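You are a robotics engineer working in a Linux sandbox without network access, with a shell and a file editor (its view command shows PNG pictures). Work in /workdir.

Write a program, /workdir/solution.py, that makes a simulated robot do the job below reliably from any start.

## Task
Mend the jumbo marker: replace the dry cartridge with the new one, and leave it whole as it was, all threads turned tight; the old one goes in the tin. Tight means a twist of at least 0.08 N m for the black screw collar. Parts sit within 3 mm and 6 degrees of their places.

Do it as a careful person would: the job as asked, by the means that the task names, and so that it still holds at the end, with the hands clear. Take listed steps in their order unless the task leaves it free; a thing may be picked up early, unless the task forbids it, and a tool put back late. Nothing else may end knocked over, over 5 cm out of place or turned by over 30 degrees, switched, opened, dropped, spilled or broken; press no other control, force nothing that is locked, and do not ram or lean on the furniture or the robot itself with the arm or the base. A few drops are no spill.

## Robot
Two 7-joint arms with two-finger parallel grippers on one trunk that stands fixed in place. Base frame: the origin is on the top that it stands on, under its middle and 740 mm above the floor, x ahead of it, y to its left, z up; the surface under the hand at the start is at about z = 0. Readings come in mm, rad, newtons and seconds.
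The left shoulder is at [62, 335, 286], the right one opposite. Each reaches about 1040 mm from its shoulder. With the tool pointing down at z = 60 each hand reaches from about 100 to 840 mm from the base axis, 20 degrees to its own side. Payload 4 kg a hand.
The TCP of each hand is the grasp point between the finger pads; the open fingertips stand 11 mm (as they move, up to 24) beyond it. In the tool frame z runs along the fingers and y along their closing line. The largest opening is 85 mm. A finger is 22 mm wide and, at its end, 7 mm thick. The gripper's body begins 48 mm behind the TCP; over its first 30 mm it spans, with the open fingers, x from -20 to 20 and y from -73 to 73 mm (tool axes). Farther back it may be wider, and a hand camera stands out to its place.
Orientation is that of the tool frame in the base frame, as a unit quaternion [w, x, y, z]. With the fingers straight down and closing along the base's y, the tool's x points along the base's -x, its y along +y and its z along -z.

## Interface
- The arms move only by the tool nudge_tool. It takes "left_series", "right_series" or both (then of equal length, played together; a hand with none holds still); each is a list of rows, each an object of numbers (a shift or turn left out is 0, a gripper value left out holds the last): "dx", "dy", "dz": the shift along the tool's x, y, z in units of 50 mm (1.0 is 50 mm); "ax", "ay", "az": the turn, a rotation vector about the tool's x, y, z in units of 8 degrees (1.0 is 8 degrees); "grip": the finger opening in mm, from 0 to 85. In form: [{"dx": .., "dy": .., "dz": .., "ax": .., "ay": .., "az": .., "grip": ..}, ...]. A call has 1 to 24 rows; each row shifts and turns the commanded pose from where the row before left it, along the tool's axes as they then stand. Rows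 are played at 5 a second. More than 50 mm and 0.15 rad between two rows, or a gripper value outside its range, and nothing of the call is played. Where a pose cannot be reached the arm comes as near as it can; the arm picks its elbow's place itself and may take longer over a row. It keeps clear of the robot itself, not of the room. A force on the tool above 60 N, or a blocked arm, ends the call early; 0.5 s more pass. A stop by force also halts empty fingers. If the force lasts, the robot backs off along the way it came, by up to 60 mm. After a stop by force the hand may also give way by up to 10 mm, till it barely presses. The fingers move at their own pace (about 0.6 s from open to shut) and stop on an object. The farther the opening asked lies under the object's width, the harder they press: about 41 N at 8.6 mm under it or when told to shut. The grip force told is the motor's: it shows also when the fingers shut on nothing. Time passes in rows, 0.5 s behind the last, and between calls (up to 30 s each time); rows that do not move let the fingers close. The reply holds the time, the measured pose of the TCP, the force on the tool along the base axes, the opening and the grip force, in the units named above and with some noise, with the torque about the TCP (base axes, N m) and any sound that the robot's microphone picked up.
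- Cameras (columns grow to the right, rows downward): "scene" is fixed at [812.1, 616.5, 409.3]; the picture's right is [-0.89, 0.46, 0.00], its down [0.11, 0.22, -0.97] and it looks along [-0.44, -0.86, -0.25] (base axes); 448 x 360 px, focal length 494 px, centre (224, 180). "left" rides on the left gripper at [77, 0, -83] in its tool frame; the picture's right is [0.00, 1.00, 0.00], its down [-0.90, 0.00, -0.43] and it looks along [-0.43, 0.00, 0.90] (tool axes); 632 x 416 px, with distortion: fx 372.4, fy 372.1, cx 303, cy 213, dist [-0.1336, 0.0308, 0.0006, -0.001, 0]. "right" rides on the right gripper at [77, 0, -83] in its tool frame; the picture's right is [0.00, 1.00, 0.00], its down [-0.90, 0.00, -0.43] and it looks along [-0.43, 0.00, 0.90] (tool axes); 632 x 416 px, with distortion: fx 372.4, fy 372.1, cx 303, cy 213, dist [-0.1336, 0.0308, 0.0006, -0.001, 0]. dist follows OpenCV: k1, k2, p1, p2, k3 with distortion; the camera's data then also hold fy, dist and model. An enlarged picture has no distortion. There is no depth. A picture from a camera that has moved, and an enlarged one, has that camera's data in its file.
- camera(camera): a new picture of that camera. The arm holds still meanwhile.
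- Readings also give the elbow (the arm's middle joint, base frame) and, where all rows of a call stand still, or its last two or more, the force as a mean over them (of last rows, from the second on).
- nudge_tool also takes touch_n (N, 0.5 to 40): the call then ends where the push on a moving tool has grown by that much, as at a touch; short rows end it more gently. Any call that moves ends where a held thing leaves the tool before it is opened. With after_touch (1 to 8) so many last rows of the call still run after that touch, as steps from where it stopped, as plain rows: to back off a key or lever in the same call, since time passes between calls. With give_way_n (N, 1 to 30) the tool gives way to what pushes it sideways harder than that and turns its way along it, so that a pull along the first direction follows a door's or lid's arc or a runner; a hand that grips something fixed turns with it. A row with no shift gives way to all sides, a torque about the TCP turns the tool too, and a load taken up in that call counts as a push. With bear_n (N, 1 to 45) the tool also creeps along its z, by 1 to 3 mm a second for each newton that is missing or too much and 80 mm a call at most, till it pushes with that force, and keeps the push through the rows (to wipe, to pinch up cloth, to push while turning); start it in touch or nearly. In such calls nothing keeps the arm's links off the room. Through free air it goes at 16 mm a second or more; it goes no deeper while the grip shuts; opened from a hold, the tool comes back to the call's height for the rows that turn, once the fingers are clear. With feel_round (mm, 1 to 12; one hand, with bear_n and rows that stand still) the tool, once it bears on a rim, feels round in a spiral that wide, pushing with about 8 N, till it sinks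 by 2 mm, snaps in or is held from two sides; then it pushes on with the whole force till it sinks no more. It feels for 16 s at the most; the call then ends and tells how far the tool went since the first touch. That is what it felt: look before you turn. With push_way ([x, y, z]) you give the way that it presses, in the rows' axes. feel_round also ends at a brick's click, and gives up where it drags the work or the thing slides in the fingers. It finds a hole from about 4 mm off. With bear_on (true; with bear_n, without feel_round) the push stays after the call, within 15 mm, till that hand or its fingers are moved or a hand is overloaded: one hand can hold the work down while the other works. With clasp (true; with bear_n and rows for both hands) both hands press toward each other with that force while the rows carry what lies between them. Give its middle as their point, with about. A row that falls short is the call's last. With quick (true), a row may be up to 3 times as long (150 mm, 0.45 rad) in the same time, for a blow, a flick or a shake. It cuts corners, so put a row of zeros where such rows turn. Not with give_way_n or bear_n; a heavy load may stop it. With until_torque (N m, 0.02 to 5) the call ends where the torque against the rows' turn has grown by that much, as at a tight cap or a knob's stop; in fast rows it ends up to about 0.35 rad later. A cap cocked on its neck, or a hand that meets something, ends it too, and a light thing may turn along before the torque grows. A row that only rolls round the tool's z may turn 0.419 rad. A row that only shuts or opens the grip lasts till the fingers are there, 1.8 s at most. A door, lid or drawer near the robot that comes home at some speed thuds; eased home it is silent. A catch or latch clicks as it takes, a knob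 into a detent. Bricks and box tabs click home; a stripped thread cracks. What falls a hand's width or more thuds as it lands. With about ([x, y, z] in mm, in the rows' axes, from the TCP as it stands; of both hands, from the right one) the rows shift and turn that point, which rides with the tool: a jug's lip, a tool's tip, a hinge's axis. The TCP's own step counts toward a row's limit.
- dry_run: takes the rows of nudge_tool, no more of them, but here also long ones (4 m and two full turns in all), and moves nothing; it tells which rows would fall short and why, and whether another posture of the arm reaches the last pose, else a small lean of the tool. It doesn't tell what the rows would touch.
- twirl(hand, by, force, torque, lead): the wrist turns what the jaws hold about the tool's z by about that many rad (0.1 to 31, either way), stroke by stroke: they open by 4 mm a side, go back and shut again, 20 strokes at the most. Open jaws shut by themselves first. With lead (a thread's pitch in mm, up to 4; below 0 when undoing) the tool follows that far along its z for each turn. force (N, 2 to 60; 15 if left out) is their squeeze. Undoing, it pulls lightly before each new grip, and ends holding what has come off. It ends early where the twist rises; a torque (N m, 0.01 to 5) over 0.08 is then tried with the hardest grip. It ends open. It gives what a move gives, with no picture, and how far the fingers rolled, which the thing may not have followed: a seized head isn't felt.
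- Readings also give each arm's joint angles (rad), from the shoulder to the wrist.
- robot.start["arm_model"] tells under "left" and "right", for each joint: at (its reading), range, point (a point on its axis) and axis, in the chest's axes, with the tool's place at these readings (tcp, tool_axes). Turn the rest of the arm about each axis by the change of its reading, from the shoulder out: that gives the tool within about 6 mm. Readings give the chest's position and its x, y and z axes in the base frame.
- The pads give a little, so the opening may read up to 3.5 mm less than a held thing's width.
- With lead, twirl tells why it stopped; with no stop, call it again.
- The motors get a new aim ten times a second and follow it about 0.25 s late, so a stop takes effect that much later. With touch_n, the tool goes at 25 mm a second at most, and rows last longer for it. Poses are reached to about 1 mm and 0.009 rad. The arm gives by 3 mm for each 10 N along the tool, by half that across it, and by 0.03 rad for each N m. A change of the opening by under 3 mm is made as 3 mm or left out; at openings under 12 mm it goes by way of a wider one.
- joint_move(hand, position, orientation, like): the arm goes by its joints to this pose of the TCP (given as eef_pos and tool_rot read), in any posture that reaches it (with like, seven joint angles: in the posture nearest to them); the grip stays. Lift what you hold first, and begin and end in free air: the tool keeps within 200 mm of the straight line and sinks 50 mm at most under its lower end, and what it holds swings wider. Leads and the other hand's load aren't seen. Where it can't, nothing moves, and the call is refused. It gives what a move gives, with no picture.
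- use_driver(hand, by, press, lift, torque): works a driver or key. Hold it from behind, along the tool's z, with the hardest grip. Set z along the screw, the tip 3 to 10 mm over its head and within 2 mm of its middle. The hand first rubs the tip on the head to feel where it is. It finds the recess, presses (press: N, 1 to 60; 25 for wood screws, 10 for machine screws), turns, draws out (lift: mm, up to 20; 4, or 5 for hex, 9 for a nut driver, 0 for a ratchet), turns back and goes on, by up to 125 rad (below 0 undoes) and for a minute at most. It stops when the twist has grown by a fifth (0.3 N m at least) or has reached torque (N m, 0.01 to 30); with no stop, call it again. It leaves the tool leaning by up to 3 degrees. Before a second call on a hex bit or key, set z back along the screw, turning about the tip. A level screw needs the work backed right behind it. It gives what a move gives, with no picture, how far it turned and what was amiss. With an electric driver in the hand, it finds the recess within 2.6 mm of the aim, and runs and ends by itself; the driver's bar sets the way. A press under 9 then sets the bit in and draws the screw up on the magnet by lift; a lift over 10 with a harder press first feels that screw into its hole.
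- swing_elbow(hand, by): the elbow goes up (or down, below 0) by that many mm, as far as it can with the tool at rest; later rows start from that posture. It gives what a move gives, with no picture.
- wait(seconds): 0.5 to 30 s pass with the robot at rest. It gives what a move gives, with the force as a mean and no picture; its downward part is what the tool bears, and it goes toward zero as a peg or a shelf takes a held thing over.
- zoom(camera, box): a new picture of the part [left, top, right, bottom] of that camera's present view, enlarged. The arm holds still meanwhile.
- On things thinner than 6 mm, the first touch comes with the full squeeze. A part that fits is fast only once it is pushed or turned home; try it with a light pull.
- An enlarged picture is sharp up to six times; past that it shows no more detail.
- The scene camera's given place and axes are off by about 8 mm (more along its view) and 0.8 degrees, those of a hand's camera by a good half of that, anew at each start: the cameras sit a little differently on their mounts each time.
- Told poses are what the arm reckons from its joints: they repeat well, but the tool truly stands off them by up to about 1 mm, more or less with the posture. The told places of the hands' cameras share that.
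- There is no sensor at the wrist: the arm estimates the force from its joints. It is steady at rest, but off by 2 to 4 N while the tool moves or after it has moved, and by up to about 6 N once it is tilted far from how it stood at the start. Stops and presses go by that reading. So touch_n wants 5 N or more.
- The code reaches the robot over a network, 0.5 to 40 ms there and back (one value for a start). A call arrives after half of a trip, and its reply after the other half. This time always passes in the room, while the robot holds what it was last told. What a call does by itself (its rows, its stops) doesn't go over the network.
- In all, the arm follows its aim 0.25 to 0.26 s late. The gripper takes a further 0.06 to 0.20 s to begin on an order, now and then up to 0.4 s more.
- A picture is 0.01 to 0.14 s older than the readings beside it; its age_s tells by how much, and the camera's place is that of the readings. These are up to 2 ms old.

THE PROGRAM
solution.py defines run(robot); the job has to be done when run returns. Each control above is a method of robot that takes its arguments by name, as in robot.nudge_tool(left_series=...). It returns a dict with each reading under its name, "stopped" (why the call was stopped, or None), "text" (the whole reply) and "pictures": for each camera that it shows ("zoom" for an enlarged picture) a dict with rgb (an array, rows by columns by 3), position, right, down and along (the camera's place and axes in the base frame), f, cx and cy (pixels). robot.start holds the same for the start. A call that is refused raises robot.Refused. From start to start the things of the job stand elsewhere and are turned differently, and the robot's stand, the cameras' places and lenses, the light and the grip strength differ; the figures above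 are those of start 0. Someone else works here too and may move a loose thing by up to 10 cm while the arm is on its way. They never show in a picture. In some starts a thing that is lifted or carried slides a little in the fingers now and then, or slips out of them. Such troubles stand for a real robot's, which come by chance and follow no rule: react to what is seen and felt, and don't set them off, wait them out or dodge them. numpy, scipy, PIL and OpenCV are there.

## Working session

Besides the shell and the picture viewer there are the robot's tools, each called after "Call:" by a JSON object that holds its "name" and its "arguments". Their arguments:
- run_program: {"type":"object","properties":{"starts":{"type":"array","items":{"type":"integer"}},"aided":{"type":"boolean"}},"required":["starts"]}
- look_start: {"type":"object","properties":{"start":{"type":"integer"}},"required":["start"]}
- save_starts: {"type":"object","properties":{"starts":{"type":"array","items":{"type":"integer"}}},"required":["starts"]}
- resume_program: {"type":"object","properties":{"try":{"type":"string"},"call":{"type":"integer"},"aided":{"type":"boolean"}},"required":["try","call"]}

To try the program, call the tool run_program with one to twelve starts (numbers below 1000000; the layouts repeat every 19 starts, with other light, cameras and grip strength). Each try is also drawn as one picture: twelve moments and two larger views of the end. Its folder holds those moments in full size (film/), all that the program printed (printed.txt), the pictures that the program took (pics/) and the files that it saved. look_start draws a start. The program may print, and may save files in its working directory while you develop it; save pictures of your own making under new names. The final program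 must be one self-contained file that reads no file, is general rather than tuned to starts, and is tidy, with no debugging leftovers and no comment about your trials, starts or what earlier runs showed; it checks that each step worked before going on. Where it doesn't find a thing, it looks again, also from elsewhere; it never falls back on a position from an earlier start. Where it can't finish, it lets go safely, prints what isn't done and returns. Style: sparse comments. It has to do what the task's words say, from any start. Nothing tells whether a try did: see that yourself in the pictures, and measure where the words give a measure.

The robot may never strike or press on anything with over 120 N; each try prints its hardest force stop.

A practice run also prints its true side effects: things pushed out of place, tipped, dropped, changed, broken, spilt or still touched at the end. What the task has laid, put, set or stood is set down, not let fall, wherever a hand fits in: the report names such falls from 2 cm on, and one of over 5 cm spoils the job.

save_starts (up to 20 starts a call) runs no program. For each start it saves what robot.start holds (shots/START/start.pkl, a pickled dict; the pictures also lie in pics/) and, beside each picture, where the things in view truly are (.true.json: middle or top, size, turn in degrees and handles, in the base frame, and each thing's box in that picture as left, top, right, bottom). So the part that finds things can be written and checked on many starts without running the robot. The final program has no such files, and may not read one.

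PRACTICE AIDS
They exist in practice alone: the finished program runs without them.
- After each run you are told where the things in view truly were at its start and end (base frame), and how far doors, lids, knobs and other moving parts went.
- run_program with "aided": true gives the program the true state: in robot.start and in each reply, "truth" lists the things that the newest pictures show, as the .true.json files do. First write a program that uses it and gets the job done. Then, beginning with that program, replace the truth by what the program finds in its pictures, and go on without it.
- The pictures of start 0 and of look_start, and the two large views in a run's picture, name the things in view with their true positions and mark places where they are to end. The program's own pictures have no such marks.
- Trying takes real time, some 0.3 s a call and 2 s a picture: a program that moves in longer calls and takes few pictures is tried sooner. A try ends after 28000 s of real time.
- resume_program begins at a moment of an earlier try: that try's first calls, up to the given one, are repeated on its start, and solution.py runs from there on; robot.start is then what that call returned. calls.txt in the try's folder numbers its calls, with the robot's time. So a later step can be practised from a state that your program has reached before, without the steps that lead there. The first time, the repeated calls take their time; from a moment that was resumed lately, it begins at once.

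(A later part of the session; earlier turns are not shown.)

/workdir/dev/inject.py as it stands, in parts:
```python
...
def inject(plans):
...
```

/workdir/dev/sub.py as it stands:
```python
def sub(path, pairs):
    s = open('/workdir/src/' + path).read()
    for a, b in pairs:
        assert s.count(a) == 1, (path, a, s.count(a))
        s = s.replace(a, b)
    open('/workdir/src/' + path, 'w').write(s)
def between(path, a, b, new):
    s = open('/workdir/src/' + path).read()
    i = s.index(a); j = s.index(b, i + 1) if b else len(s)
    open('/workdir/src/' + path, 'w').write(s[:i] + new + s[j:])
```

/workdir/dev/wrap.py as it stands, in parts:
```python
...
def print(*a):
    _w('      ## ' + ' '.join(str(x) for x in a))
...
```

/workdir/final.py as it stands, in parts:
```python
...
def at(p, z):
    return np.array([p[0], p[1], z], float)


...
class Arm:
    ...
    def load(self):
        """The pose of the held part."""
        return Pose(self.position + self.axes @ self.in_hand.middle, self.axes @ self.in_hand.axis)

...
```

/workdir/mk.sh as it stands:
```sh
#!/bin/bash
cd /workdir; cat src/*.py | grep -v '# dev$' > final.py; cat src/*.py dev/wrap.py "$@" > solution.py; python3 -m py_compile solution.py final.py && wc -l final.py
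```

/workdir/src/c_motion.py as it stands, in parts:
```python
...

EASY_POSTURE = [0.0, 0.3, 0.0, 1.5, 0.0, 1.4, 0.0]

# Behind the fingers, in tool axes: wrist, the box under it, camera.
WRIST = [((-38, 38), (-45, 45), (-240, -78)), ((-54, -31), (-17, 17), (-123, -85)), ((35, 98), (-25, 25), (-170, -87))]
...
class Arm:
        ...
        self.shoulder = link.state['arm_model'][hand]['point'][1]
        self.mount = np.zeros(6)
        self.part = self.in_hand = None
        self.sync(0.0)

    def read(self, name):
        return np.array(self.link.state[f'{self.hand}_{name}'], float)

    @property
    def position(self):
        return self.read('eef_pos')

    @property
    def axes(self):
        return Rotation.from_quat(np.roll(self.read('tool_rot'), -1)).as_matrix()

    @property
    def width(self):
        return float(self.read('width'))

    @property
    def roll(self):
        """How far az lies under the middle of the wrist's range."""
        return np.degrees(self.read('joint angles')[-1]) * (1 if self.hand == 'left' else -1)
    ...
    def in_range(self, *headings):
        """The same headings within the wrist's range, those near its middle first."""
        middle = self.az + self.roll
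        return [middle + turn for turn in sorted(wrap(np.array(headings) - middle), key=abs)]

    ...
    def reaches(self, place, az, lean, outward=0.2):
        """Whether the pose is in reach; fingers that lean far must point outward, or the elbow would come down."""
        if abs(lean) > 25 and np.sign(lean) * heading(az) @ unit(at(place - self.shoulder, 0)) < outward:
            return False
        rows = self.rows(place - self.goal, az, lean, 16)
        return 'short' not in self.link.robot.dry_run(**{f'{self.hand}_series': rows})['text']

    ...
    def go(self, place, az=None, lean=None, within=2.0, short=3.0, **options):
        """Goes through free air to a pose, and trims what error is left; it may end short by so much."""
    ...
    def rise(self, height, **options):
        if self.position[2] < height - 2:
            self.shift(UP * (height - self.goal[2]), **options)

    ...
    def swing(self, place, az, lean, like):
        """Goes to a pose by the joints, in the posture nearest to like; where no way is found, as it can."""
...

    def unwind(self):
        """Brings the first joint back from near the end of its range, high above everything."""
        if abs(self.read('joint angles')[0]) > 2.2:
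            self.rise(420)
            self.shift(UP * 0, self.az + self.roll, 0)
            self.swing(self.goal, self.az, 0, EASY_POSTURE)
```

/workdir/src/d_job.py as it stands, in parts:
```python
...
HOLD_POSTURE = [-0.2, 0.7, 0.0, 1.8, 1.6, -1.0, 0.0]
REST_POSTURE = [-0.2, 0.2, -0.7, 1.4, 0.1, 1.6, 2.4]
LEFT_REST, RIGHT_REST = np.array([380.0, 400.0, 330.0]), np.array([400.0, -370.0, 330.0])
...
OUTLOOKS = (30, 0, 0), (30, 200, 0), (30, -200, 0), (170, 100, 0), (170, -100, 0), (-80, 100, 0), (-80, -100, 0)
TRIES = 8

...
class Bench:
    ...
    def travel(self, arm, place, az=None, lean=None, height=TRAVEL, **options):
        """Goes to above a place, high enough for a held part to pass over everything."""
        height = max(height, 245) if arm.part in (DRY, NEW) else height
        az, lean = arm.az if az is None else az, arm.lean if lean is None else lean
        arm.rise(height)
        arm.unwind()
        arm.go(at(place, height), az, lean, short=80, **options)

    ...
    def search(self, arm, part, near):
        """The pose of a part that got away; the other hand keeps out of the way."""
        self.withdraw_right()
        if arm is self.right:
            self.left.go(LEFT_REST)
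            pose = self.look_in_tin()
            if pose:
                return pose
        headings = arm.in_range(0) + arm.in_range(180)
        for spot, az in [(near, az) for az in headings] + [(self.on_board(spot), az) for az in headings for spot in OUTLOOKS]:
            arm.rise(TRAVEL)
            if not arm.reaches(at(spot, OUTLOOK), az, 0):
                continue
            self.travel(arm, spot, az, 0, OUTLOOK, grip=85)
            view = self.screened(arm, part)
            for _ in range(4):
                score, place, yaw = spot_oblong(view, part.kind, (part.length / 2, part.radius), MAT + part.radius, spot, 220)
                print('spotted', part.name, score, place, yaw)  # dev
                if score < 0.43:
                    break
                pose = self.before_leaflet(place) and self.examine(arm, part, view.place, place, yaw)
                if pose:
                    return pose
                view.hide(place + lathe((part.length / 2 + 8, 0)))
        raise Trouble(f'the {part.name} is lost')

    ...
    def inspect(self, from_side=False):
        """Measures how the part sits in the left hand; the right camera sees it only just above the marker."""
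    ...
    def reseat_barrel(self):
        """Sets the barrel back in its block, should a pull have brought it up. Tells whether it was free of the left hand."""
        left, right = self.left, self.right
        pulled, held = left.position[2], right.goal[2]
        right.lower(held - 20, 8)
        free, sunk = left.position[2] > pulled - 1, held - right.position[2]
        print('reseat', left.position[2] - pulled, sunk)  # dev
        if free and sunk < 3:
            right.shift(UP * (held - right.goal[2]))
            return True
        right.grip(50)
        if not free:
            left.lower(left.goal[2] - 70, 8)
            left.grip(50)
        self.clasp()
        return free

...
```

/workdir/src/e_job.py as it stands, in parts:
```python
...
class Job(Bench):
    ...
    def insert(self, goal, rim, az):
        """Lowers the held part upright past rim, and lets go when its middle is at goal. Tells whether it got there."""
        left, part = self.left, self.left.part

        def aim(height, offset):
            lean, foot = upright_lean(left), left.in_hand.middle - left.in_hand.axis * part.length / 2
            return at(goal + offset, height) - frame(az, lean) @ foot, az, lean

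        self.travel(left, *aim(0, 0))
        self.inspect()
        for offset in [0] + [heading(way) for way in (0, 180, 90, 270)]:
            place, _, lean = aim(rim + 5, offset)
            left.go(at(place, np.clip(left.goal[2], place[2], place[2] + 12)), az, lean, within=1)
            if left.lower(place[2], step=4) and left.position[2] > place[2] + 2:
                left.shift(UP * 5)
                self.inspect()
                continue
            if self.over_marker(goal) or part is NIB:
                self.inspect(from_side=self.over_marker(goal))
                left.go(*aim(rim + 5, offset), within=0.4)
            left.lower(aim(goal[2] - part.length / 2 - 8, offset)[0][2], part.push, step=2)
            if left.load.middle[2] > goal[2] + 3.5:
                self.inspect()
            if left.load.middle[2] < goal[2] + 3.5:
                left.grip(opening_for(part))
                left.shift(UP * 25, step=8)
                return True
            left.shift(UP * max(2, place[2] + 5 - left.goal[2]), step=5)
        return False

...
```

```bash
cd /workdir && sed -n '/^430 /,/^441 /p;/^549 /,/^562 /p;/^585 /,$p' runs/032_start9/log.txt | grep -v ' zoo ' | cut -c1-290
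```

```text
430 cam l
      ## refind cap [ 0.31 -0.46  0.02] 1.0
431 dry l
432 nud l t639 [533.3,131.3,210.9] az-157.5 ln-44.8 F[2.2,-0.3,-1.8] Tz-0.12 w46.4 g0 oz330.0 J[1.6,0.8,1.3,2.0,-0.3,0.4,-0.8] 
433 nud l t640 [533.5,131.7,72.3] az-157.5 ln-45.0 F[1.6,-1.9,-1.1] Tz0.06 w46.4 g0 oz330.1 J[1.4,1.0,1.0,2.1,-0.4,0.1,-0.9] 
434 nud l t642 [532.7,131.9,34.4] az-157.5 ln-44.8 F[2.5,-1.1,-1.1] Tz0.04 w46.4 g0 oz330.1 J[1.4,1.1,0.9,2.1,-0.4,-0.0,-0.9] touch=8
435 nud l t643 [532.8,131.6,34.5] az-157.5 ln-44.8 F[2.5,-1.2,-1.2] Tz0.04 w46.4 g0 oz330.0 J[1.4,1.1,0.9,2.1,-0.4,-0.0,-0.9] 
436 nud l t645 [532.8,131.5,34.5] az-157.5 ln-44.8 F[2.5,-1.2,-1.2] Tz0.04 w30.4 g41 oz330.1 J[1.4,1.1,0.9,2.1,-0.4,-0.0,-0.9]    {CAP(541,135,24,-68,91)}
437 nud l t646 [533.1,131.5,59.5] az-157.5 ln-44.8 F[3.4,-1.1,-1.4] Tz0.07 w30.4 g41 oz330.0 J[1.4,1.0,0.9,2.1,-0.4,0.0,-0.9]    {CAP(541,135,49,-68,91)}
438 nud l t648 [533.3,132.3,270.3] az-157.6 ln-45.0 F[3.4,-1.9,-1.0] Tz0.02 w30.4 g41 oz330.0 J[1.7,0.7,1.4,1.9,-0.2,0.5,-0.8]    {CAP(541,136,260,-69,91)}
439 nud l t654 [464.2,120.0,271.1] az22.1 ln-1.6 F[1.3,-1.1,0.0] Tz-0.23 w0.0 g29 oz330.0 J[0.4,0.4,-0.1,1.5,0.0,1.3,2.3]  >> heard: thud | stopped in row 24 (left hand): the held thing left the tool; the commanded pose is now the measured one   {CAP(544,155,28,43,178)}
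      ## lost cap [464.2 120.  271.1]
440 nud l t655 [464.1,119.8,271.0] az22.1 ln-1.6 F[1.2,-1.3,-0.3] Tz-0.26 w46.4 g0 oz330.1 J[0.4,0.4,-0.1,1.5,0.0,1.3,2.3]    {CAP(542,149,27,112,180)}
441 dry l
549 cam l
      ## refind cap [-0.18 -0.54  0.02] 0.9838709677419355
550 dry l
551 nud l t786 [534.2,58.8,209.6] az-195.6 ln-44.8 F[1.2,-1.1,-1.2] Tz-0.18 w46.4 g0 oz330.0 J[1.3,0.4,0.8,2.2,-2.4,0.1,2.0] 
552 nud l t788 [533.9,58.2,72.1] az-195.6 ln-44.7 F[1.9,-1.8,-1.8] Tz-0.14 w46.4 g0 oz330.0 J[1.3,0.9,0.9,2.2,-2.7,0.6,2.0] 
553 nud l t789 [534.6,59.1,73.1] az-195.6 ln-44.7 F[2.4,-1.7,-1.1] Tz-0.23 w46.4 g0 oz330.0 J[1.3,0.9,0.9,2.2,-2.6,0.6,2.0] 
554 nud l t791 [535.1,58.2,34.7] az-195.7 ln-44.8 F[2.8,-2.0,-1.8] Tz-0.11 w46.4 g0 oz330.1 J[1.3,1.1,0.9,2.2,-2.7,0.7,2.0] touch=8
555 nud l t791 [535.0,58.3,34.8] az-195.7 ln-44.8 F[2.7,-2.0,-1.7] Tz-0.11 w46.4 g0 oz330.0 J[1.3,1.1,0.9,2.2,-2.7,0.7,2.0] 
556 nud l t792 [535.0,58.2,34.9] az-195.7 ln-44.8 F[2.7,-1.9,-1.7] Tz-0.12 w46.4 g0 oz330.1 J[1.3,1.1,0.9,2.2,-2.7,0.7,2.0] 
557 nud l t793 [534.2,59.1,33.6] az-195.6 ln-44.7 F[2.1,0.1,-1.3] Tz-0.32 w46.4 g0 oz330.1 J[1.3,1.1,0.9,2.2,-2.7,0.7,2.0] 
558 nud l t794 [534.2,59.1,33.6] az-195.6 ln-44.7 F[1.8,0.1,-0.7] Tz-0.26 w29.9 g41 oz330.1 J[1.3,1.1,0.9,2.2,-2.7,0.7,2.0]    {CAP(544,56,24,74,91)}
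559 nud l t797 [534.8,60.0,58.1] az-195.6 ln-44.7 F[3.5,-0.6,-1.0] Tz-0.37 w29.9 g41 oz330.1 J[1.3,1.0,0.9,2.2,-2.7,0.6,2.0]    {CAP(545,57,49,74,91)}
560 nud l t798 [534.7,59.5,182.4] az-195.7 ln-44.8 F[2.6,-0.8,-0.4] Tz-0.27 w0.0 g34 oz330.0 J[1.3,0.6,0.9,2.2,-2.4,0.2,2.0]  >> stopped in row 4 (left hand): the held thing left the tool; the commanded pose is now the measured one   {CAP(568,46,24,73,91)}
      ## lost cap [534.7  59.5 182.4]
561 nud l t799 [534.8,59.4,182.2] az-195.6 ln-44.7 F[3.2,-1.2,-1.3] Tz-0.15 w46.4 g0 oz330.1 J[1.3,0.6,0.9,2.2,-2.4,0.2,2.0] 
562 nud l t800 [535.0,59.5,210.3] az-195.6 ln-44.7 F[2.2,-0.4,-1.8] Tz-0.28 w46.4 g0 oz330.0 J[1.3,0.5,0.9,2.2,-2.3,0.1,1.9] 
585 cam l
      ## refind cap [ 0.1   0.14 -0.02] 1.0
586 dry l
587 nud l t823 [558.0,48.6,210.0] az-196.8 ln-45.1 F[2.4,-1.2,-2.8] Tz-0.26 w46.4 g0 oz330.1 J[-0.1,0.7,-1.1,2.0,-1.3,-0.9,1.3] 
588 nud l t824 [558.7,48.3,72.0] az-196.8 ln-45.2 F[1.7,-0.7,-1.8] Tz-0.21 w46.4 g0 oz330.1 J[0.0,1.0,-1.0,2.1,-0.9,-1.1,1.0] 
589 nud l t826 [558.8,48.1,34.0] az-196.8 ln-45.1 F[4.1,-0.5,-0.8] Tz-0.28 w46.4 g0 oz330.1 J[0.0,1.1,-0.9,2.1,-0.8,-1.1,0.9] touch=8
590 nud l t827 [558.8,48.3,34.2] az-196.8 ln-45.1 F[4.2,-0.6,-0.8] Tz-0.28 w46.4 g0 oz330.0 J[0.0,1.1,-0.9,2.1,-0.8,-1.1,0.9] 
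591 nud l t828 [558.8,48.3,34.2] az-196.8 ln-45.1 F[4.1,-0.6,-0.7] Tz-0.27 w30.4 g40 oz330.1 J[0.0,1.1,-0.9,2.1,-0.8,-1.1,0.9]    {CAP(568,46,24,72,91)}
592 nud l t830 [558.5,48.5,58.9] az-196.8 ln-45.1 F[3.1,-1.2,-1.3] Tz-0.22 w30.4 g41 oz330.0 J[0.0,1.1,-0.9,2.1,-0.8,-1.1,0.9]    {CAP(568,46,49,72,91)}
593 nud l t832 [558.3,48.4,269.7] az-196.8 ln-45.1 F[1.6,-1.2,-2.1] Tz-0.12 w30.4 g40 oz330.0 J[-0.2,0.6,-1.2,2.0,-1.6,-0.8,1.5]    {CAP(568,46,260,72,91)}
594 nud l t835 [517.8,77.6,269.5] az-258.3 ln-26.2 F[1.0,0.8,-0.9] Tz-0.1 w30.4 g41 oz330.1 J[-0.2,1.5,-2.4,1.6,-1.6,-2.0,3.1]  >> left hand out of reach, approached as far as the arm can: row 9 (row 9: joint 7 at its end (1 is at the shoulder); short by 4.0 mm and 0.087 rad)   {CAP(519,72
595 nud l t836 [517.2,78.7,269.6] az-258.8 ln-26.0 F[1.2,-1.4,-1.3] Tz-0.33 w30.4 g41 oz330.1 J[-0.1,1.6,-2.5,1.6,-1.5,-2.1,3.1]  >> left hand out of reach, approached as far as the arm can: row 1 (row 1: joint 6, 7 at its end (1 is at the shoulder); short by 5.0 mm and 0.122 rad)   {CAP(5
596 nud l t836 [517.2,78.8,269.6] az-258.8 ln-26.0 F[1.2,-1.3,-1.4] Tz-0.34 w30.4 g40 oz330.0 J[-0.1,1.6,-2.5,1.6,-1.5,-2.0,3.1]  >> left hand out of reach, approached as far as the arm can: row 1 (row 1: joint 6, 7 at its end (1 is at the shoulder); short by 6.0 mm and 0.14 rad)
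597 nud l t837 [517.2,78.8,269.6] az-258.8 ln-26.0 F[1.2,-1.3,-1.4] Tz-0.34 w30.4 g41 oz330.1 J[-0.1,1.6,-2.5,1.6,-1.5,-2.0,3.1]  >> left hand out of reach, approached as far as the arm can: row 1 (row 1: joint 6, 7 at its end (1 is at the shoulder); short by 6.0 mm and 0.14 rad)
598 cam l
      ## board [ 0.89 -0.44  0.34] [0.67 1.  ]
599 nud l t838 [504.2,128.1,268.8] az-258.3 ln-15.2 F[2.7,0.6,-0.2] Tz-0.3 w30.4 g41 oz330.0 J[-0.2,1.4,-2.3,1.6,-1.7,-2.1,3.1]  >> left hand out of reach, approached as far as the arm can: row 2 (row 2: joint 6, 7 at its end (1 is at the shoulder); short by 11.0 mm and 0.035 rad)   {CAP(5
600 nud l t839 [498.6,141.3,269.1] az-257.8 ln-12.4 F[1.5,-0.3,-1.2] Tz-0.27 w30.4 g41 oz330.1 J[-0.2,1.4,-2.3,1.5,-1.8,-2.1,3.1]  >> left hand out of reach, approached as far as the arm can: row 2 (row 2: joint 6, 7 at its end (1 is at the shoulder); short by 15.0 mm and 0.052 rad)   {CAP
601 nud l t840 [496.4,148.3,269.2] az-257.8 ln-11.0 F[2.4,-1.1,-0.7] Tz-0.35 w30.4 g41 oz330.1 J[-0.2,1.4,-2.3,1.5,-1.8,-2.1,3.1]  >> left hand out of reach, approached as far as the arm can: row 1 (row 1: joint 6, 7 at its end (1 is at the shoulder); short by 8.0 mm and 0.035 rad)   {CAP(
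602 nud l t840 [494.4,154.3,268.5] az-257.8 ln-9.6 F[1.0,-0.6,-0.2] Tz-0.14 w30.4 g41 oz330.1 J[-0.3,1.4,-2.2,1.5,-1.8,-2.1,3.1]  >> left hand out of reach, approached as far as the arm can: row 1 (row 1: joint 6, 7 at its end (1 is at the shoulder); short by 7.0 mm and 0.035 rad)   {CAP(4
603 joi r t852 [468.1,-145.1,299.8] az-74.9 ln-80.0 F[0.4,-0.7,-0.4] Tz-0.06 w50.4 g0 oz268.7 J[-0.3,0.8,-0.1,1.6,2.1,-1.7,-0.7] 
604 nud r t854 [463.7,-127.8,131.2] az-74.9 ln-80.0 F[-0.8,0.1,-0.2] Tz-0.17 w50.4 g0 oz268.7 J[-0.3,1.1,-0.1,1.7,2.1,-1.5,-0.4] 
605 nud r t855 [445.0,-59.8,93.0] az-74.8 ln-80.2 F[-0.2,-0.5,-0.3] Tz0.02 w50.4 g0 oz268.7 J[-0.2,1.2,-0.2,1.7,2.0,-1.4,-0.3] 
606 nud r t856 [431.8,-9.6,82.3] az-74.9 ln-80.2 F[0.8,-0.9,0.0] Tz0.08 w50.4 g0 oz268.7 J[-0.1,1.2,-0.2,1.7,1.9,-1.3,-0.3] 
607 nud r t857 [432.0,-10.0,82.5] az-74.9 ln-80.0 F[0.9,-0.8,0.1] Tz0.08 w50.4 g0 oz268.6 J[-0.1,1.2,-0.2,1.7,1.9,-1.3,-0.3] 
608 nud r t858 [432.2,-8.4,81.5] az-74.9 ln-80.0 F[0.9,-0.8,-1.3] Tz0.05 w50.4 g0 oz268.6 J[-0.1,1.2,-0.2,1.7,1.9,-1.3,-0.3] 
609 nud r t859 [432.2,-8.4,81.4] az-74.9 ln-80.0 F[0.8,-0.9,-1.2] Tz0.05 w28.8 g41 oz268.6 J[-0.1,1.2,-0.2,1.7,1.9,-1.3,-0.3]    {COL(430,-1,122,-151,0) BAR(430,-1,63,90,0)}
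610 nud l t860 [493.5,152.7,268.4] az-257.8 ln-9.6 F[1.4,-1.6,0.0] Tz-0.28 w30.4 g41 oz81.4 J[-0.3,1.4,-2.2,1.6,-1.8,-2.0,3.1]  >> left hand out of reach, approached as far as the arm can: row 1 (row 1: joint 6, 7 at its end (1 is at the shoulder); short by 13.0 mm and 0.14 rad)   {CAP(494
611 nud l t860 [492.5,151.3,267.8] az-257.7 ln-8.9 F[0.6,-0.8,-1.2] Tz-0.26 w30.4 g40 oz81.4 J[-0.2,1.4,-2.2,1.6,-1.8,-2.1,3.1]  >> left hand out of reach, approached as far as the arm can: row 1 (row 1: joint 6, 7 at its end (1 is at the shoulder); short by 13.0 mm and 0.14 rad)   {CAP(49
612 nud l t861 [491.1,150.8,266.8] az-258.3 ln-9.0 F[0.5,-1.1,-0.9] Tz-0.3 w30.4 g41 oz81.4 J[-0.2,1.4,-2.2,1.6,-1.8,-2.1,3.1]  >> left hand out of reach, approached as far as the arm can: row 1 (row 1: joint 6, 7 at its end (1 is at the shoulder); short by 13.0 mm and 0.14 rad)   {CAP(492
613 nud l t862 [489.9,149.3,266.5] az-258.3 ln-8.9 F[0.5,0.3,0.8] Tz-0.32 w30.4 g41 oz81.4 J[-0.2,1.4,-2.2,1.6,-1.8,-2.0,3.1]  >> left hand out of reach, approached as far as the arm can: row 1 (row 1: joint 6, 7 at its end (1 is at the shoulder); short by 12.0 mm and 0.14 rad)   {CAP(490,
      ## Stopped: the left hand did not get to [420.0, -5.0, 210.0]. Not done: fit the cap.
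614 dry l   {CAP(491,147,253,35,54)}
615 dry l
616 nud l t864 [537.9,65.8,209.3] az-225.3 ln-43.4 F[3.1,-0.6,-1.4] Tz-0.49 w30.4 g41 oz81.4 J[-0.4,1.5,-2.0,2.1,-1.3,-1.5,2.3]    {CAP(545,59,199,45,89)}
617 nud l t865 [537.6,66.2,65.5] az-225.3 ln-43.4 F[2.2,-0.3,-1.0] Tz-0.34 w30.4 g41 oz81.4 J[-0.4,1.8,-1.8,2.2,-0.9,-1.4,2.3]    {CAP(544,60,55,45,89)}
618 nud l t868 [538.3,67.1,35.2] az-225.4 ln-43.4 F[1.7,0.0,-0.1] Tz-0.38 w30.4 g41 oz81.4 J[-0.4,1.9,-1.7,2.2,-0.8,-1.3,2.3] touch=6.0 >> stopped in row 13 (left hand): the force on the tool changed by as much as was asked; the commanded pose now lies on the row's line, as far along as th
619 nud l t870 [538.3,67.1,35.1] az-225.5 ln-43.4 F[2.5,-0.3,-1.3] Tz-0.37 w44.4 g0 oz81.4 J[-0.4,1.9,-1.7,2.2,-0.8,-1.3,2.3]    {CAP(549,66,24,43,91)}
620 nud l t871 [537.8,66.3,59.9] az-225.4 ln-43.4 F[2.7,-0.7,-1.9] Tz-0.43 w44.4 g0 oz81.4 J[-0.4,1.8,-1.7,2.2,-0.9,-1.4,2.3]    {CAP(549,65,24,43,91)}
621 nud l t872 [537.9,66.3,59.8] az-225.4 ln-43.4 F[2.6,-0.7,-1.9] Tz-0.43 w60.5 g0 oz81.4 J[-0.4,1.8,-1.7,2.2,-0.9,-1.4,2.3] 
622 nud l t874 [537.4,65.2,270.0] az-225.4 ln-43.3 F[2.1,-0.7,-1.4] Tz-0.29 w60.5 g0 oz81.4 J[-0.4,1.4,-2.1,2.0,-1.4,-1.5,2.3] 
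623 nud r t875 [432.2,-8.4,81.4] az-74.9 ln-80.0 F[1.1,-0.8,-1.2] Tz0.07 w50.4 g0 oz269.5 J[-0.1,1.2,-0.2,1.7,1.9,-1.3,-0.3] 
624 nud r t876 [450.4,-75.1,92.0] az-75.0 ln-80.1 F[-0.3,-1.0,-0.1] Tz-0.07 w50.4 g0 oz269.6 J[-0.2,1.2,-0.1,1.7,2.0,-1.4,-0.3] 
625 nud r t877 [458.6,-104.3,112.8] az-75.0 ln-79.9 F[-0.5,-1.1,-0.1] Tz-0.1 w50.4 g0 oz269.6 J[-0.2,1.1,-0.1,1.7,2.1,-1.4,-0.4] 
```

```bash
cd /workdir && for s in 36 55; do echo == $s; grep -B3 -A3 'REFUSED\|out of reach' runs/032_start$s/log.txt | grep -v ' zoo \| cam ' | cut -c1-260 | head -48; done; grep -A6 -B6 ' joi l' runs/032_start55/log.txt | cut -c1-200
```

```text
== 36
start   {NEW(491,174,69,45,0) COL(375,49,122,45,0) CAP(375,49,150,45,0) LEAF(273,300,133,42,0) BAR(375,49,63,45,0) TIN(247,-120,23,45,0) BOARD(396,28,22,45,0)}
      ## inject 36 [('cap', 1, 0.9, -70, 0)]
1 nud r t1 [499.5,-335.5,330.5] az0.0 ln0.2 F[0.3,-0.4,-1.9] Tz-0.2 w85.1 g0 oz418.8 J[0.7,0.5,1.2,1.4,-0.4,1.5,-2.7] 
2 nud r t4 [218.9,-102.5,329.7] az-0.0 ln0.2 F[-0.3,-0.7,0.9] Tz-0.13 w85.1 g0 oz418.8 J[2.2,0.7,2.2,1.9,-0.6,1.7,-3.1]  >> right hand out of reach, approached as far as the arm can: row 10 (row 10: the arm would meet the robot's body; short by 8.0 mm and 0.0 
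3 nud r t5 [219.1,-102.6,329.7] az0.0 ln0.1 F[-0.5,-0.7,1.1] Tz-0.14 w85.1 g0 oz418.9 J[2.2,0.7,2.2,1.9,-0.6,1.7,-3.1]  >> right hand out of reach, approached as far as the arm can: row 1 (row 1: the arm would meet the robot's body; short by 6.0 mm and 0.0 rad
4 nud r t6 [219.1,-102.6,329.7] az0.0 ln0.1 F[-0.4,-0.7,1.0] Tz-0.13 w85.1 g0 oz418.9 J[2.2,0.7,2.2,1.9,-0.6,1.7,-3.1]  >> right hand out of reach, approached as far as the arm can: row 1 (row 1: the arm would meet the robot's body; short by 7.0 mm and 0.0 rad
5 nud r t6 [219.1,-102.7,329.7] az0.0 ln0.1 F[-0.3,-0.7,1.0] Tz-0.13 w85.1 g0 oz418.9 J[2.2,0.7,2.2,1.9,-0.6,1.7,-3.1]  >> right hand out of reach, approached as far as the arm can: row 1 (row 1: the arm would meet the robot's body; short by 7.0 mm and 0.0 rad
      ## tin 0.9253224 [ 249.41 -124.47   36.  ] 44
7 nud l t8 [408.5,104.3,329.6] az-0.0 ln-0.1 F[-1.4,1.2,0.6] Tz0.08 w85.1 g0 oz329.6 J[0.5,0.3,-0.1,1.5,0.0,1.4,2.5] 
--
41 dry l
42 nud l t56 [374.6,49.3,210.5] az15.1 ln0.2 F[-0.8,0.7,-0.2] Tz0.29 w30.7 g42 oz81.7 J[0.6,0.4,-0.1,1.7,0.1,1.0,2.1]    {CAP(375,49,200,45,0)}
43 nud l t60 [466.8,55.8,209.9] az-188.4 ln-0.2 F[-0.4,1.8,0.1] Tz0.0 w30.7 g42 oz81.7 J[0.9,0.5,0.5,1.5,-0.3,1.2,-0.2]    {COL(375,50,122,45,0) CAP(467,56,200,-158,1)}
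44 nud l t66 [466.7,55.3,210.2] az19.2 ln-62.3 F[-1.9,1.6,0.8] Tz0.6 w30.4 g42 oz81.7 J[0.0,1.3,-1.0,0.7,0.0,2.1,2.0]  >> left hand out of reach, approached as far as the arm can: row 22 (row 22: joint 6 at its end (1 is at the shoulder); short by 1.0 mm and 0
      ## DROPPING tilted cap
45 nud l t66 [466.5,55.3,210.1] az19.2 ln-62.3 F[-2.1,1.9,0.5] Tz0.57 w44.2 g0 oz81.7 J[0.0,1.3,-1.0,0.7,0.0,2.1,2.0]  >> heard: thud   {CAP(504,58,27,-168,180)}
46 nud l t72 [466.1,55.8,210.5] az-169.0 ln-7.7 F[-0.3,1.5,0.4] Tz0.14 w44.2 g0 oz81.7 J[1.1,0.5,0.6,1.6,-0.2,1.0,-0.6] 
--
204 nud r t315 [244.7,-121.3,245.2] az-75.1 ln-0.2 F[0.2,0.0,-0.8] Tz0.08 w19.5 g41 oz301.9 J[2.4,0.2,1.8,2.1,2.9,-1.1,-1.8]    {DRY(245,-122,239,15,90)}
205 nud r t316 [244.9,-121.6,420.9] az-75.1 ln-0.2 F[-0.5,-0.5,0.3] Tz-0.13 w19.5 g42 oz302.0 J[2.5,0.4,2.2,1.6,2.8,-1.7,-1.6]    {DRY(245,-123,415,15,90)}
206 nud r t319 [245.0,-121.1,420.2] az18.3 ln0.0 F[0.0,0.0,-0.3] Tz-0.07 w19.5 g42 oz302.1 J[2.5,0.3,2.2,1.6,2.9,-1.7,-0.0]    {DRY(246,-121,414,109,90)}
207 joint_move REFUSED it found no way there; nothing moved
208 joint_move REFUSED it found no way there; nothing moved
209 joint_move REFUSED it found no way there; nothing moved
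210 joint_move REFUSED it found no way there; nothing moved
211 nud r t320 [245.0,-121.0,420.2] az18.2 ln0.0 F[0.1,-0.1,-0.3] Tz-0.07 w19.2 g42 oz302.1 J[2.5,0.3,2.2,1.6,2.9,-1.7,-0.0]    {DRY(246,-121,414,108,90)}
212 joint_move REFUSED it found no way there; nothing moved
213 joint_move REFUSED it found no way there; nothing moved
214 joint_move REFUSED it found no way there; nothing moved
215 joint_move REFUSED it found no way there; nothing moved
216 nud r t324 [248.1,-116.0,244.7] az-116.4 ln-0.2 F[0.5,0.3,1.7] Tz0.09 w19.2 g42 oz302.1 J[2.1,0.7,2.0,2.1,2.5,-1.5,-1.9]    {DRY(248,-117,236,-26,89)}
217 nud r t326 [247.6,-116.6,68.2] az-116.2 ln-0.1 F[1.2,0.5,1.4] Tz-0.03 w19.2 g42 oz302.1 J[1.8,0.9,1.5,2.4,2.0,-1.0,-1.6]    {DRY(247,-118,59,-26,89)}
218 nud r t329 [247.9,-115.8,37.3] az-116.2 ln-0.1 F[0.0,-1.1,6.2] Tz-0.18 w19.2 g42 oz302.1 J[1.7,1.0,1.4,2.4,1.9,-1.0,-1.5] touch=6.0 >> stopped in row 13 (right hand): the force on the tool changed by as much as was asked; the commanded pose now lies on the
== 55
241 nud r t380 [243.2,-120.4,244.0] az-74.7 ln-0.1 F[-0.3,0.7,-3.2] Tz0.11 w19.2 g32 oz300.4 J[2.4,0.2,1.8,2.1,2.9,-1.1,-1.8]    {DRY(244,-121,236,16,89)}
242 nud r t382 [242.6,-120.4,419.8] az-74.7 ln0.0 F[-0.1,0.9,-1.6] Tz-0.09 w19.2 g32 oz300.5 J[2.5,0.4,2.2,1.6,2.8,-1.7,-1.6]    {DRY(243,-121,411,16,90)}
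243 nud r t385 [243.3,-120.9,419.6] az17.1 ln-0.0 F[0.2,0.2,0.4] Tz0.03 w19.2 g32 oz300.6 J[2.5,0.3,2.2,1.6,2.9,-1.7,-0.0]    {DRY(244,-121,411,107,90)}
244 joint_move REFUSED it found no way there; nothing moved
245 joint_move REFUSED it found no way there; nothing moved
246 joint_move REFUSED it found no way there; nothing moved
247 joint_move REFUSED it found no way there; nothing moved
248 nud r t386 [243.3,-120.9,419.6] az17.0 ln-0.0 F[1.0,0.6,0.2] Tz0.03 w19.2 g32 oz300.6 J[2.5,0.3,2.2,1.6,2.9,-1.7,-0.0] 
249 joint_move REFUSED it found no way there; nothing moved
250 joint_move REFUSED it found no way there; nothing moved
251 joint_move REFUSED it found no way there; nothing moved
252 joint_move REFUSED it found no way there; nothing moved
253 nud r t390 [246.5,-116.7,244.4] az-116.2 ln-0.3 F[1.0,-0.1,-0.4] Tz0.08 w19.2 g32 oz300.6 J[2.1,0.7,2.0,2.1,2.5,-1.5,-1.9]    {DRY(246,-118,236,-26,89)}
254 nud r t391 [246.7,-116.9,67.8] az-116.2 ln-0.1 F[-0.8,0.3,1.3] Tz0.12 w19.2 g32 oz300.7 J[1.8,0.9,1.5,2.4,2.0,-1.0,-1.6]    {DRY(246,-118,59,-26,89)}
255 nud r t394 [246.8,-116.7,37.1] az-116.2 ln-0.1 F[0.6,-0.4,-1.6] Tz0.18 w19.2 g32 oz300.5 J[1.7,1.0,1.4,2.4,1.9,-1.0,-1.5] touch=6.0 >> stopped in row 13 (right hand): the force on the tool changed by as much as was asked; the commanded pose now lies on the
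      ## inject 55 [('collar', 1, 0.8, -70, 120)]
1 nud r t3 [293.9,-111.9,329.5] az-0.0 ln0.1 F[2.3,-2.9,-1.2] Tz0.16 w85.1 g0 oz364.7 J[1.9,0.7,2.1,1.8,-0.6,1.7,-2.9]    {TIN(247,-120,23,45,0)}
2 cam r
      ## tin 0.7490624 [ 245.78 -118.96   36.  ] 44
3 nud l t4 [403.4,220.2,420.3] az-0.0 ln0.2 F[-0.8,-0.8,-1.6] Tz-0.17 w85.1 g0 oz329.7 J[2.4,-0.5,1.4,1.4,0.5,1.8,2.3] 
4 nud l t8 [403.6,220.5,420.3] az-228.7 ln0.0 F[-0.9,-1.6,0.4] Tz-0.02 w85.1 g0 oz329.6 J[2.5,-0.2,2.1,1.4,0.2,1.7,0.4] 
5 joi l t15 [403.9,219.7,420.1] az-228.6 ln0.2 F[-2.0,-0.7,-0.8] Tz0.01 w85.1 g0 oz329.6 J[0.0,0.1,-0.4,1.4,0.1,1.7,0.5] 
6 nud l t19 [475.0,103.5,330.3] az-0.3 ln-0.2 F[-2.9,-1.3,0.4] Tz-0.06 w85.1 g0 oz329.6 J[0.0,0.5,-0.8,1.3,0.4,1.5,2.4] 
7 cam l
8 nud l t22 [420.6,87.2,250.1] az75.0 ln-0.1 F[-0.6,-0.6,-0.4] Tz-0.09 w85.1 g0 oz329.6 J[0.2,0.4,-0.5,1.6,0.2,1.2,1.0] 
9 cam l
10 nud l t24 [453.4,126.1,230.3] az-224.9 ln-0.0 F[-1.6,-1.3,-0.7] Tz-0.07 w85.1 g0 oz329.6 J[0.3,0.4,-0.3,1.6,0.1,1.1,0.2] 
11 cam l
```

```bash
cd /workdir && python3 - <<'EOF'
import pickle, glob, numpy as np
for f in sorted(glob.glob('shots/*/start.pkl'), key=lambda f: int(f.split('/')[1])):
    s = pickle.load(open(f,'rb'))
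    print(f.split('/')[1], np.round(s['left_joint angles'],1).tolist(), np.round(s['left_eef_pos']).tolist(), '|', np.round(s['right_joint angles'],1).tolist(), np.round(s['right_eef_pos']).tolist())
EOF
for d in runs/032_start{3,5,6,36,55}; do echo "$d $(grep ' l t' $d/log.txt | grep -E 'az-15\.[0-3] |az-14\.[7-9] ' | grep -o 'J\[[^]]*' | awk -F, '{print $7}' | sort -n | sed -n '1p;$p' | tr '\n' ' ') / $(grep ' l t' $d/log.txt | grep -E 'az-75\.[0-3] |az-74\.[7-9] ' | grep -o 'J\[[^]]*' | awk -F, '{print $7}' | sort -n | sed -n '1p;$p' | tr '\n' ' ')"; done
```

```text
0 [0.5, 0.0, -0.1, 1.6, 0.0, 1.5, 2.6] [335.0, 171.0, 386.0] | [-0.2, 0.2, -0.7, 1.4, 0.1, 1.6, 2.7] [412.0, -203.0, 389.0]
1 [0.2, 0.1, -0.4, 1.5, 0.0, 1.6, 2.5] [353.0, 132.0, 397.0] | [0.5, -0.0, -0.0, 1.7, 0.0, 1.5, 2.6] [328.0, -183.0, 374.0]
2 [0.0, 0.3, -0.6, 1.5, 0.2, 1.4, 2.5] [436.0, 146.0, 326.0] | [-0.6, 0.5, -1.2, 1.4, 0.5, 1.5, 2.5] [480.0, -256.0, 335.0]
3 [0.2, 0.3, -0.3, 1.5, 0.1, 1.4, 2.6] [438.0, 141.0, 330.0] | [0.2, 0.1, -0.5, 1.5, 0.0, 1.6, 2.5] [346.0, -146.0, 395.0]
4 [0.2, 0.1, -0.4, 1.5, 0.0, 1.6, 2.6] [345.0, 149.0, 391.0] | [0.3, 0.1, -0.4, 1.4, 0.1, 1.6, 2.5] [356.0, -122.0, 402.0]
5 [-0.2, 0.2, -0.7, 1.5, 0.1, 1.5, 2.7] [414.0, 202.0, 359.0] | [0.0, 0.4, -0.7, 1.5, 0.2, 1.4, 2.4] [441.0, -128.0, 318.0]
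6 [0.4, 0.0, -0.1, 1.5, 0.0, 1.6, 2.6] [337.0, 168.0, 422.0] | [-0.1, 0.3, -0.8, 1.4, 0.2, 1.5, 2.5] [432.0, -160.0, 352.0]
7 [-0.1, 0.3, -0.7, 1.5, 0.2, 1.4, 2.5] [436.0, 147.0, 323.0] | [0.2, 0.1, -0.4, 1.5, 0.0, 1.6, 2.5] [351.0, -135.0, 395.0]
8 [0.3, 0.1, -0.3, 1.4, 0.0, 1.7, 2.5] [349.0, 139.0, 421.0] | [-0.5, 0.4, -1.3, 1.4, 0.4, 1.6, 2.4] [416.0, -197.0, 380.0]
9 [-0.1, 0.2, -0.5, 1.5, 0.1, 1.5, 2.7] [410.0, 208.0, 359.0] | [0.2, 0.1, -0.4, 1.5, 0.0, 1.6, 2.5] [352.0, -134.0, 396.0]
10 [-0.0, 0.3, -0.6, 1.4, 0.1, 1.5, 2.6] [429.0, 166.0, 355.0] | [0.5, -0.0, 0.0, 1.5, -0.0, 1.6, 2.6] [330.0, -181.0, 420.0]
11 [0.3, 0.0, -0.3, 1.5, 0.0, 1.6, 2.6] [339.0, 163.0, 412.0] | [0.0, 0.4, -0.7, 1.4, 0.2, 1.4, 2.4] [443.0, -122.0, 322.0]
12 [0.7, 0.1, 0.0, 1.4, -0.0, 1.6, 2.5] [361.0, 106.0, 402.0] | [-0.6, 0.6, -1.3, 1.4, 0.6, 1.6, 2.4] [481.0, -253.0, 324.0]
13 [0.2, 0.1, -0.5, 1.5, 0.1, 1.5, 2.5] [355.0, 124.0, 367.0] | [0.2, 0.1, -0.4, 1.4, 0.0, 1.6, 2.5] [350.0, -137.0, 405.0]
14 [-0.1, 0.3, -0.8, 1.4, 0.2, 1.5, 2.5] [430.0, 162.0, 355.0] | [0.1, 0.1, -0.5, 1.5, 0.0, 1.5, 2.5] [345.0, -150.0, 387.0]
15 [0.0, 0.3, -0.6, 1.4, 0.2, 1.5, 2.5] [435.0, 148.0, 361.0] | [-0.5, 0.5, -1.2, 1.4, 0.5, 1.5, 2.5] [483.0, -249.0, 331.0]
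16 [0.1, 0.3, -0.5, 1.4, 0.1, 1.4, 2.5] [436.0, 145.0, 335.0] | [0.4, 0.0, -0.2, 1.5, 0.0, 1.7, 2.6] [337.0, -167.0, 422.0]
17 [0.4, 0.0, -0.2, 1.5, 0.0, 1.6, 2.6] [339.0, 162.0, 408.0] | [0.8, 0.6, 1.2, 1.6, -0.6, 1.3, -2.6] [499.0, -336.0, 244.0]
18 [0.7, 0.2, 0.0, 1.3, -0.0, 1.7, 2.5] [362.0, 102.0, 418.0] | [2.2, -0.6, 1.3, 1.7, 0.5, 1.6, 2.2] [382.0, -255.0, 351.0]
19 [-0.1, 0.2, -0.5, 1.6, 0.1, 1.4, 2.7] [414.0, 200.0, 338.0] | [-0.1, 0.3, -0.7, 1.5, 0.2, 1.4, 2.5] [429.0, -165.0, 331.0]
20 [0.4, 0.0, -0.2, 1.5, 0.0, 1.6, 2.6] [337.0, 168.0, 404.0] | [-0.6, 0.5, -1.2, 1.4, 0.5, 1.5, 2.5] [478.0, -260.0, 337.0]
21 [0.2, 0.1, -0.4, 1.4, 0.0, 1.6, 2.6] [344.0, 155.0, 422.0] | [-0.6, 0.3, -1.2, 1.5, 0.3, 1.5, 2.5] [406.0, -215.0, 359.0]
22 [-0.1, 0.2, -0.6, 1.4, 0.1, 1.6, 2.6] [424.0, 178.0, 381.0] | [0.2, 0.1, -0.5, 1.4, 0.0, 1.6, 2.5] [349.0, -140.0, 416.0]
23 [0.3, 0.1, -0.3, 1.5, 0.0, 1.6, 2.5] [351.0, 136.0, 400.0] | [0.0, 0.3, -0.5, 1.4, 0.1, 1.5, 2.6] [429.0, -166.0, 362.0]
24 [2.3, -0.7, 1.1, 1.6, 0.7, 1.8, 2.1] [384.0, 253.0, 377.0] | [0.2, 0.1, -0.5, 1.5, 0.1, 1.5, 2.5] [354.0, -128.0, 369.0]
25 [2.3, -0.8, 1.4, 1.6, 0.8, 1.7, 2.2] [460.0, 289.0, 327.0] | [0.1, 0.4, -0.6, 1.4, 0.2, 1.4, 2.4] [444.0, -116.0, 321.0]
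26 [0.4, 0.1, -0.2, 1.4, 0.0, 1.6, 2.5] [359.0, 114.0, 405.0] | [-0.4, 0.4, -0.9, 1.5, 0.3, 1.4, 2.7] [478.0, -259.0, 321.0]
27 [0.2, 0.1, -0.4, 1.5, 0.0, 1.6, 2.6] [345.0, 150.0, 410.0] | [0.3, 0.0, -0.3, 1.5, 0.0, 1.6, 2.6] [341.0, -159.0, 416.0]
28 [-0.0, 0.2, -0.5, 1.5, 0.1, 1.5, 2.6] [424.0, 178.0, 358.0] | [-0.1, 0.3, -0.8, 1.5, 0.2, 1.4, 2.5] [430.0, -161.0, 324.0]
29 [0.0, 0.4, -0.7, 1.5, 0.2, 1.4, 2.5] [438.0, 137.0, 315.0] | [-0.0, 0.3, -0.7, 1.4, 0.2, 1.4, 2.5] [436.0, -147.0, 336.0]
30 [0.5, 0.0, -0.1, 1.6, 0.0, 1.5, 2.6] [335.0, 170.0, 382.0] | [-0.0, 0.3, -0.7, 1.4, 0.2, 1.5, 2.5] [437.0, -140.0, 344.0]
31 [0.3, 0.1, -0.4, 1.5, 0.0, 1.6, 2.5] [351.0, 136.0, 394.0] | [1.4, -0.2, 0.8, 1.6, 0.1, 1.6, 2.5] [312.0, -210.0, 410.0]
32 [-0.5, 0.3, -1.1, 1.4, 0.3, 1.6, 2.5] [413.0, 201.0, 381.0] | [-0.2, 0.2, -0.7, 1.6, 0.2, 1.4, 2.6] [414.0, -201.0, 329.0]
33 [-0.1, 0.3, -0.6, 1.6, 0.2, 1.4, 2.6] [426.0, 173.0, 319.0] | [-0.3, 0.3, -1.0, 1.5, 0.3, 1.5, 2.5] [423.0, -181.0, 343.0]
34 [0.3, 0.1, -0.4, 1.4, 0.1, 1.6, 2.5] [358.0, 115.0, 394.0] | [0.5, -0.0, 0.0, 1.5, 0.0, 1.6, 2.6] [332.0, -176.0, 422.0]
35 [-0.0, 0.2, -0.5, 1.5, 0.1, 1.5, 2.7] [420.0, 189.0, 354.0] | [0.3, 0.1, -0.4, 1.5, 0.1, 1.5, 2.5] [354.0, -125.0, 379.0]
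36 [0.4, 0.0, -0.1, 1.5, 0.0, 1.6, 2.6] [332.0, 177.0, 419.0] | [0.7, 0.5, 1.1, 1.6, -0.5, 1.3, -2.6] [499.0, -335.0, 244.0]
37 [0.1, 0.3, -0.9, 1.3, 0.3, 1.6, 2.2] [371.0, 66.0, 389.0] | [-0.6, 0.6, -1.4, 1.4, 0.6, 1.6, 2.4] [475.0, -263.0, 334.0]
55 [2.3, -0.5, 1.4, 1.6, 0.5, 1.6, 2.3] [404.0, 220.0, 365.0] | [0.7, 0.4, 1.1, 1.3, -0.4, 1.6, -2.8] [499.0, -335.0, 364.0]
runs/032_start3 2.3 2.4  / -2.3 -1.7 
runs/032_start5 2.2 2.3  / -2.2 -2.1 
runs/032_start6 2.5 2.6  / -2.1 -1.8 
runs/032_start36 2.5 3.0  / -2.6 -1.8 
runs/032_start55 2.1 2.2  / -2.4 -1.8 
```

```bash
cd /workdir && cat > /tmp/e.py <<'EOF'
import sys; sys.path.insert(0, 'dev')
from sub import sub, between
between('c_motion.py', '\n    def unwind(self', None, '')
sub('c_motion.py', [('''
EASY_POSTURE = [0.0, 0.3, 0.0, 1.5, 0.0, 1.4, 0.0]
''', ''),
('''    @property
    def grips(self):''', '''    @property
    def twisted(self):
        """Whether the shoulder or the wrist has flipped over, which leaves their joints little range."""
        joints = self.read('joint angles')
        return abs(joints[0]) > 2 or abs(joints[4]) > 1.6 or joints[5] < 0

    @property
    def grips(self):'''),
])
sub('d_job.py', [
('''REST_POSTURE = [''', '''WORK_POSTURE = [0.0, 0.3, 0.0, 1.5, 0.0, 1.4, 0.0]
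REST_POSTURE = ['''),
('''        arm.unwind()
''', '''        if arm is self.left and (arm.twisted or not arm.reaches(at(place, height), az, lean, outward=-1)):
            arm.rise(420)
            arm.swing(arm.goal, 150, 0, WORK_POSTURE)
            az, = arm.in_range(az)
'''),
('left.position[2] > pulled - 1,', 'left.position[2] > pulled - 1.8,'),
('TRIES = 8', 'TRIES = 12'),
('''            self.left.go(LEFT_REST)
''', '''            self.travel(self.left, LEFT_REST, lean=0, height=LEFT_REST[2])
'''),
])
sub('e_job.py', [('''        self.travel(left, *aim(0, 0))
        self.inspect()
''', '''        self.travel(left, *aim(0, 0))
        az = left.az
        self.inspect()
''')])
EOF
python3 /tmp/e.py; sed -n '/def swing/,$p' src/c_motion.py; cat > dev/q1.py <<'EOF'
inject(lambda key: {9: [('cap', 2, .95)], 24: [('cap', 1, .9, -70, 200)], 25: [('new', 1, .3, -50, 200)], 18: [('dry', 1, .2)], 37: [('collar', 1, .8, -70, 200)], 12: [('nib', 1, .5)], 31: [('nib', 2, .5, -60, 200)]}.get(key, []))
EOF
./mk.sh dev/inject.py dev/q1.py
```

```text
    def swing(self, place, az, lean, like):
        """Goes to a pose by the joints, in the posture nearest to like; where no way is found, as it can."""
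        turn = np.roll(Rotation.from_matrix(frame(az, lean)).as_quat(), 1)
        for attempt in range(8):
            with suppress(self.link.robot.Refused):
                self.link.call('joint_move', hand=self.hand, position=place.tolist(), orientation=turn.tolist(), like=like)
                return self.sync(az)
            if attempt == 3:
                self.go(place, az, lean)
1255 final.py
```

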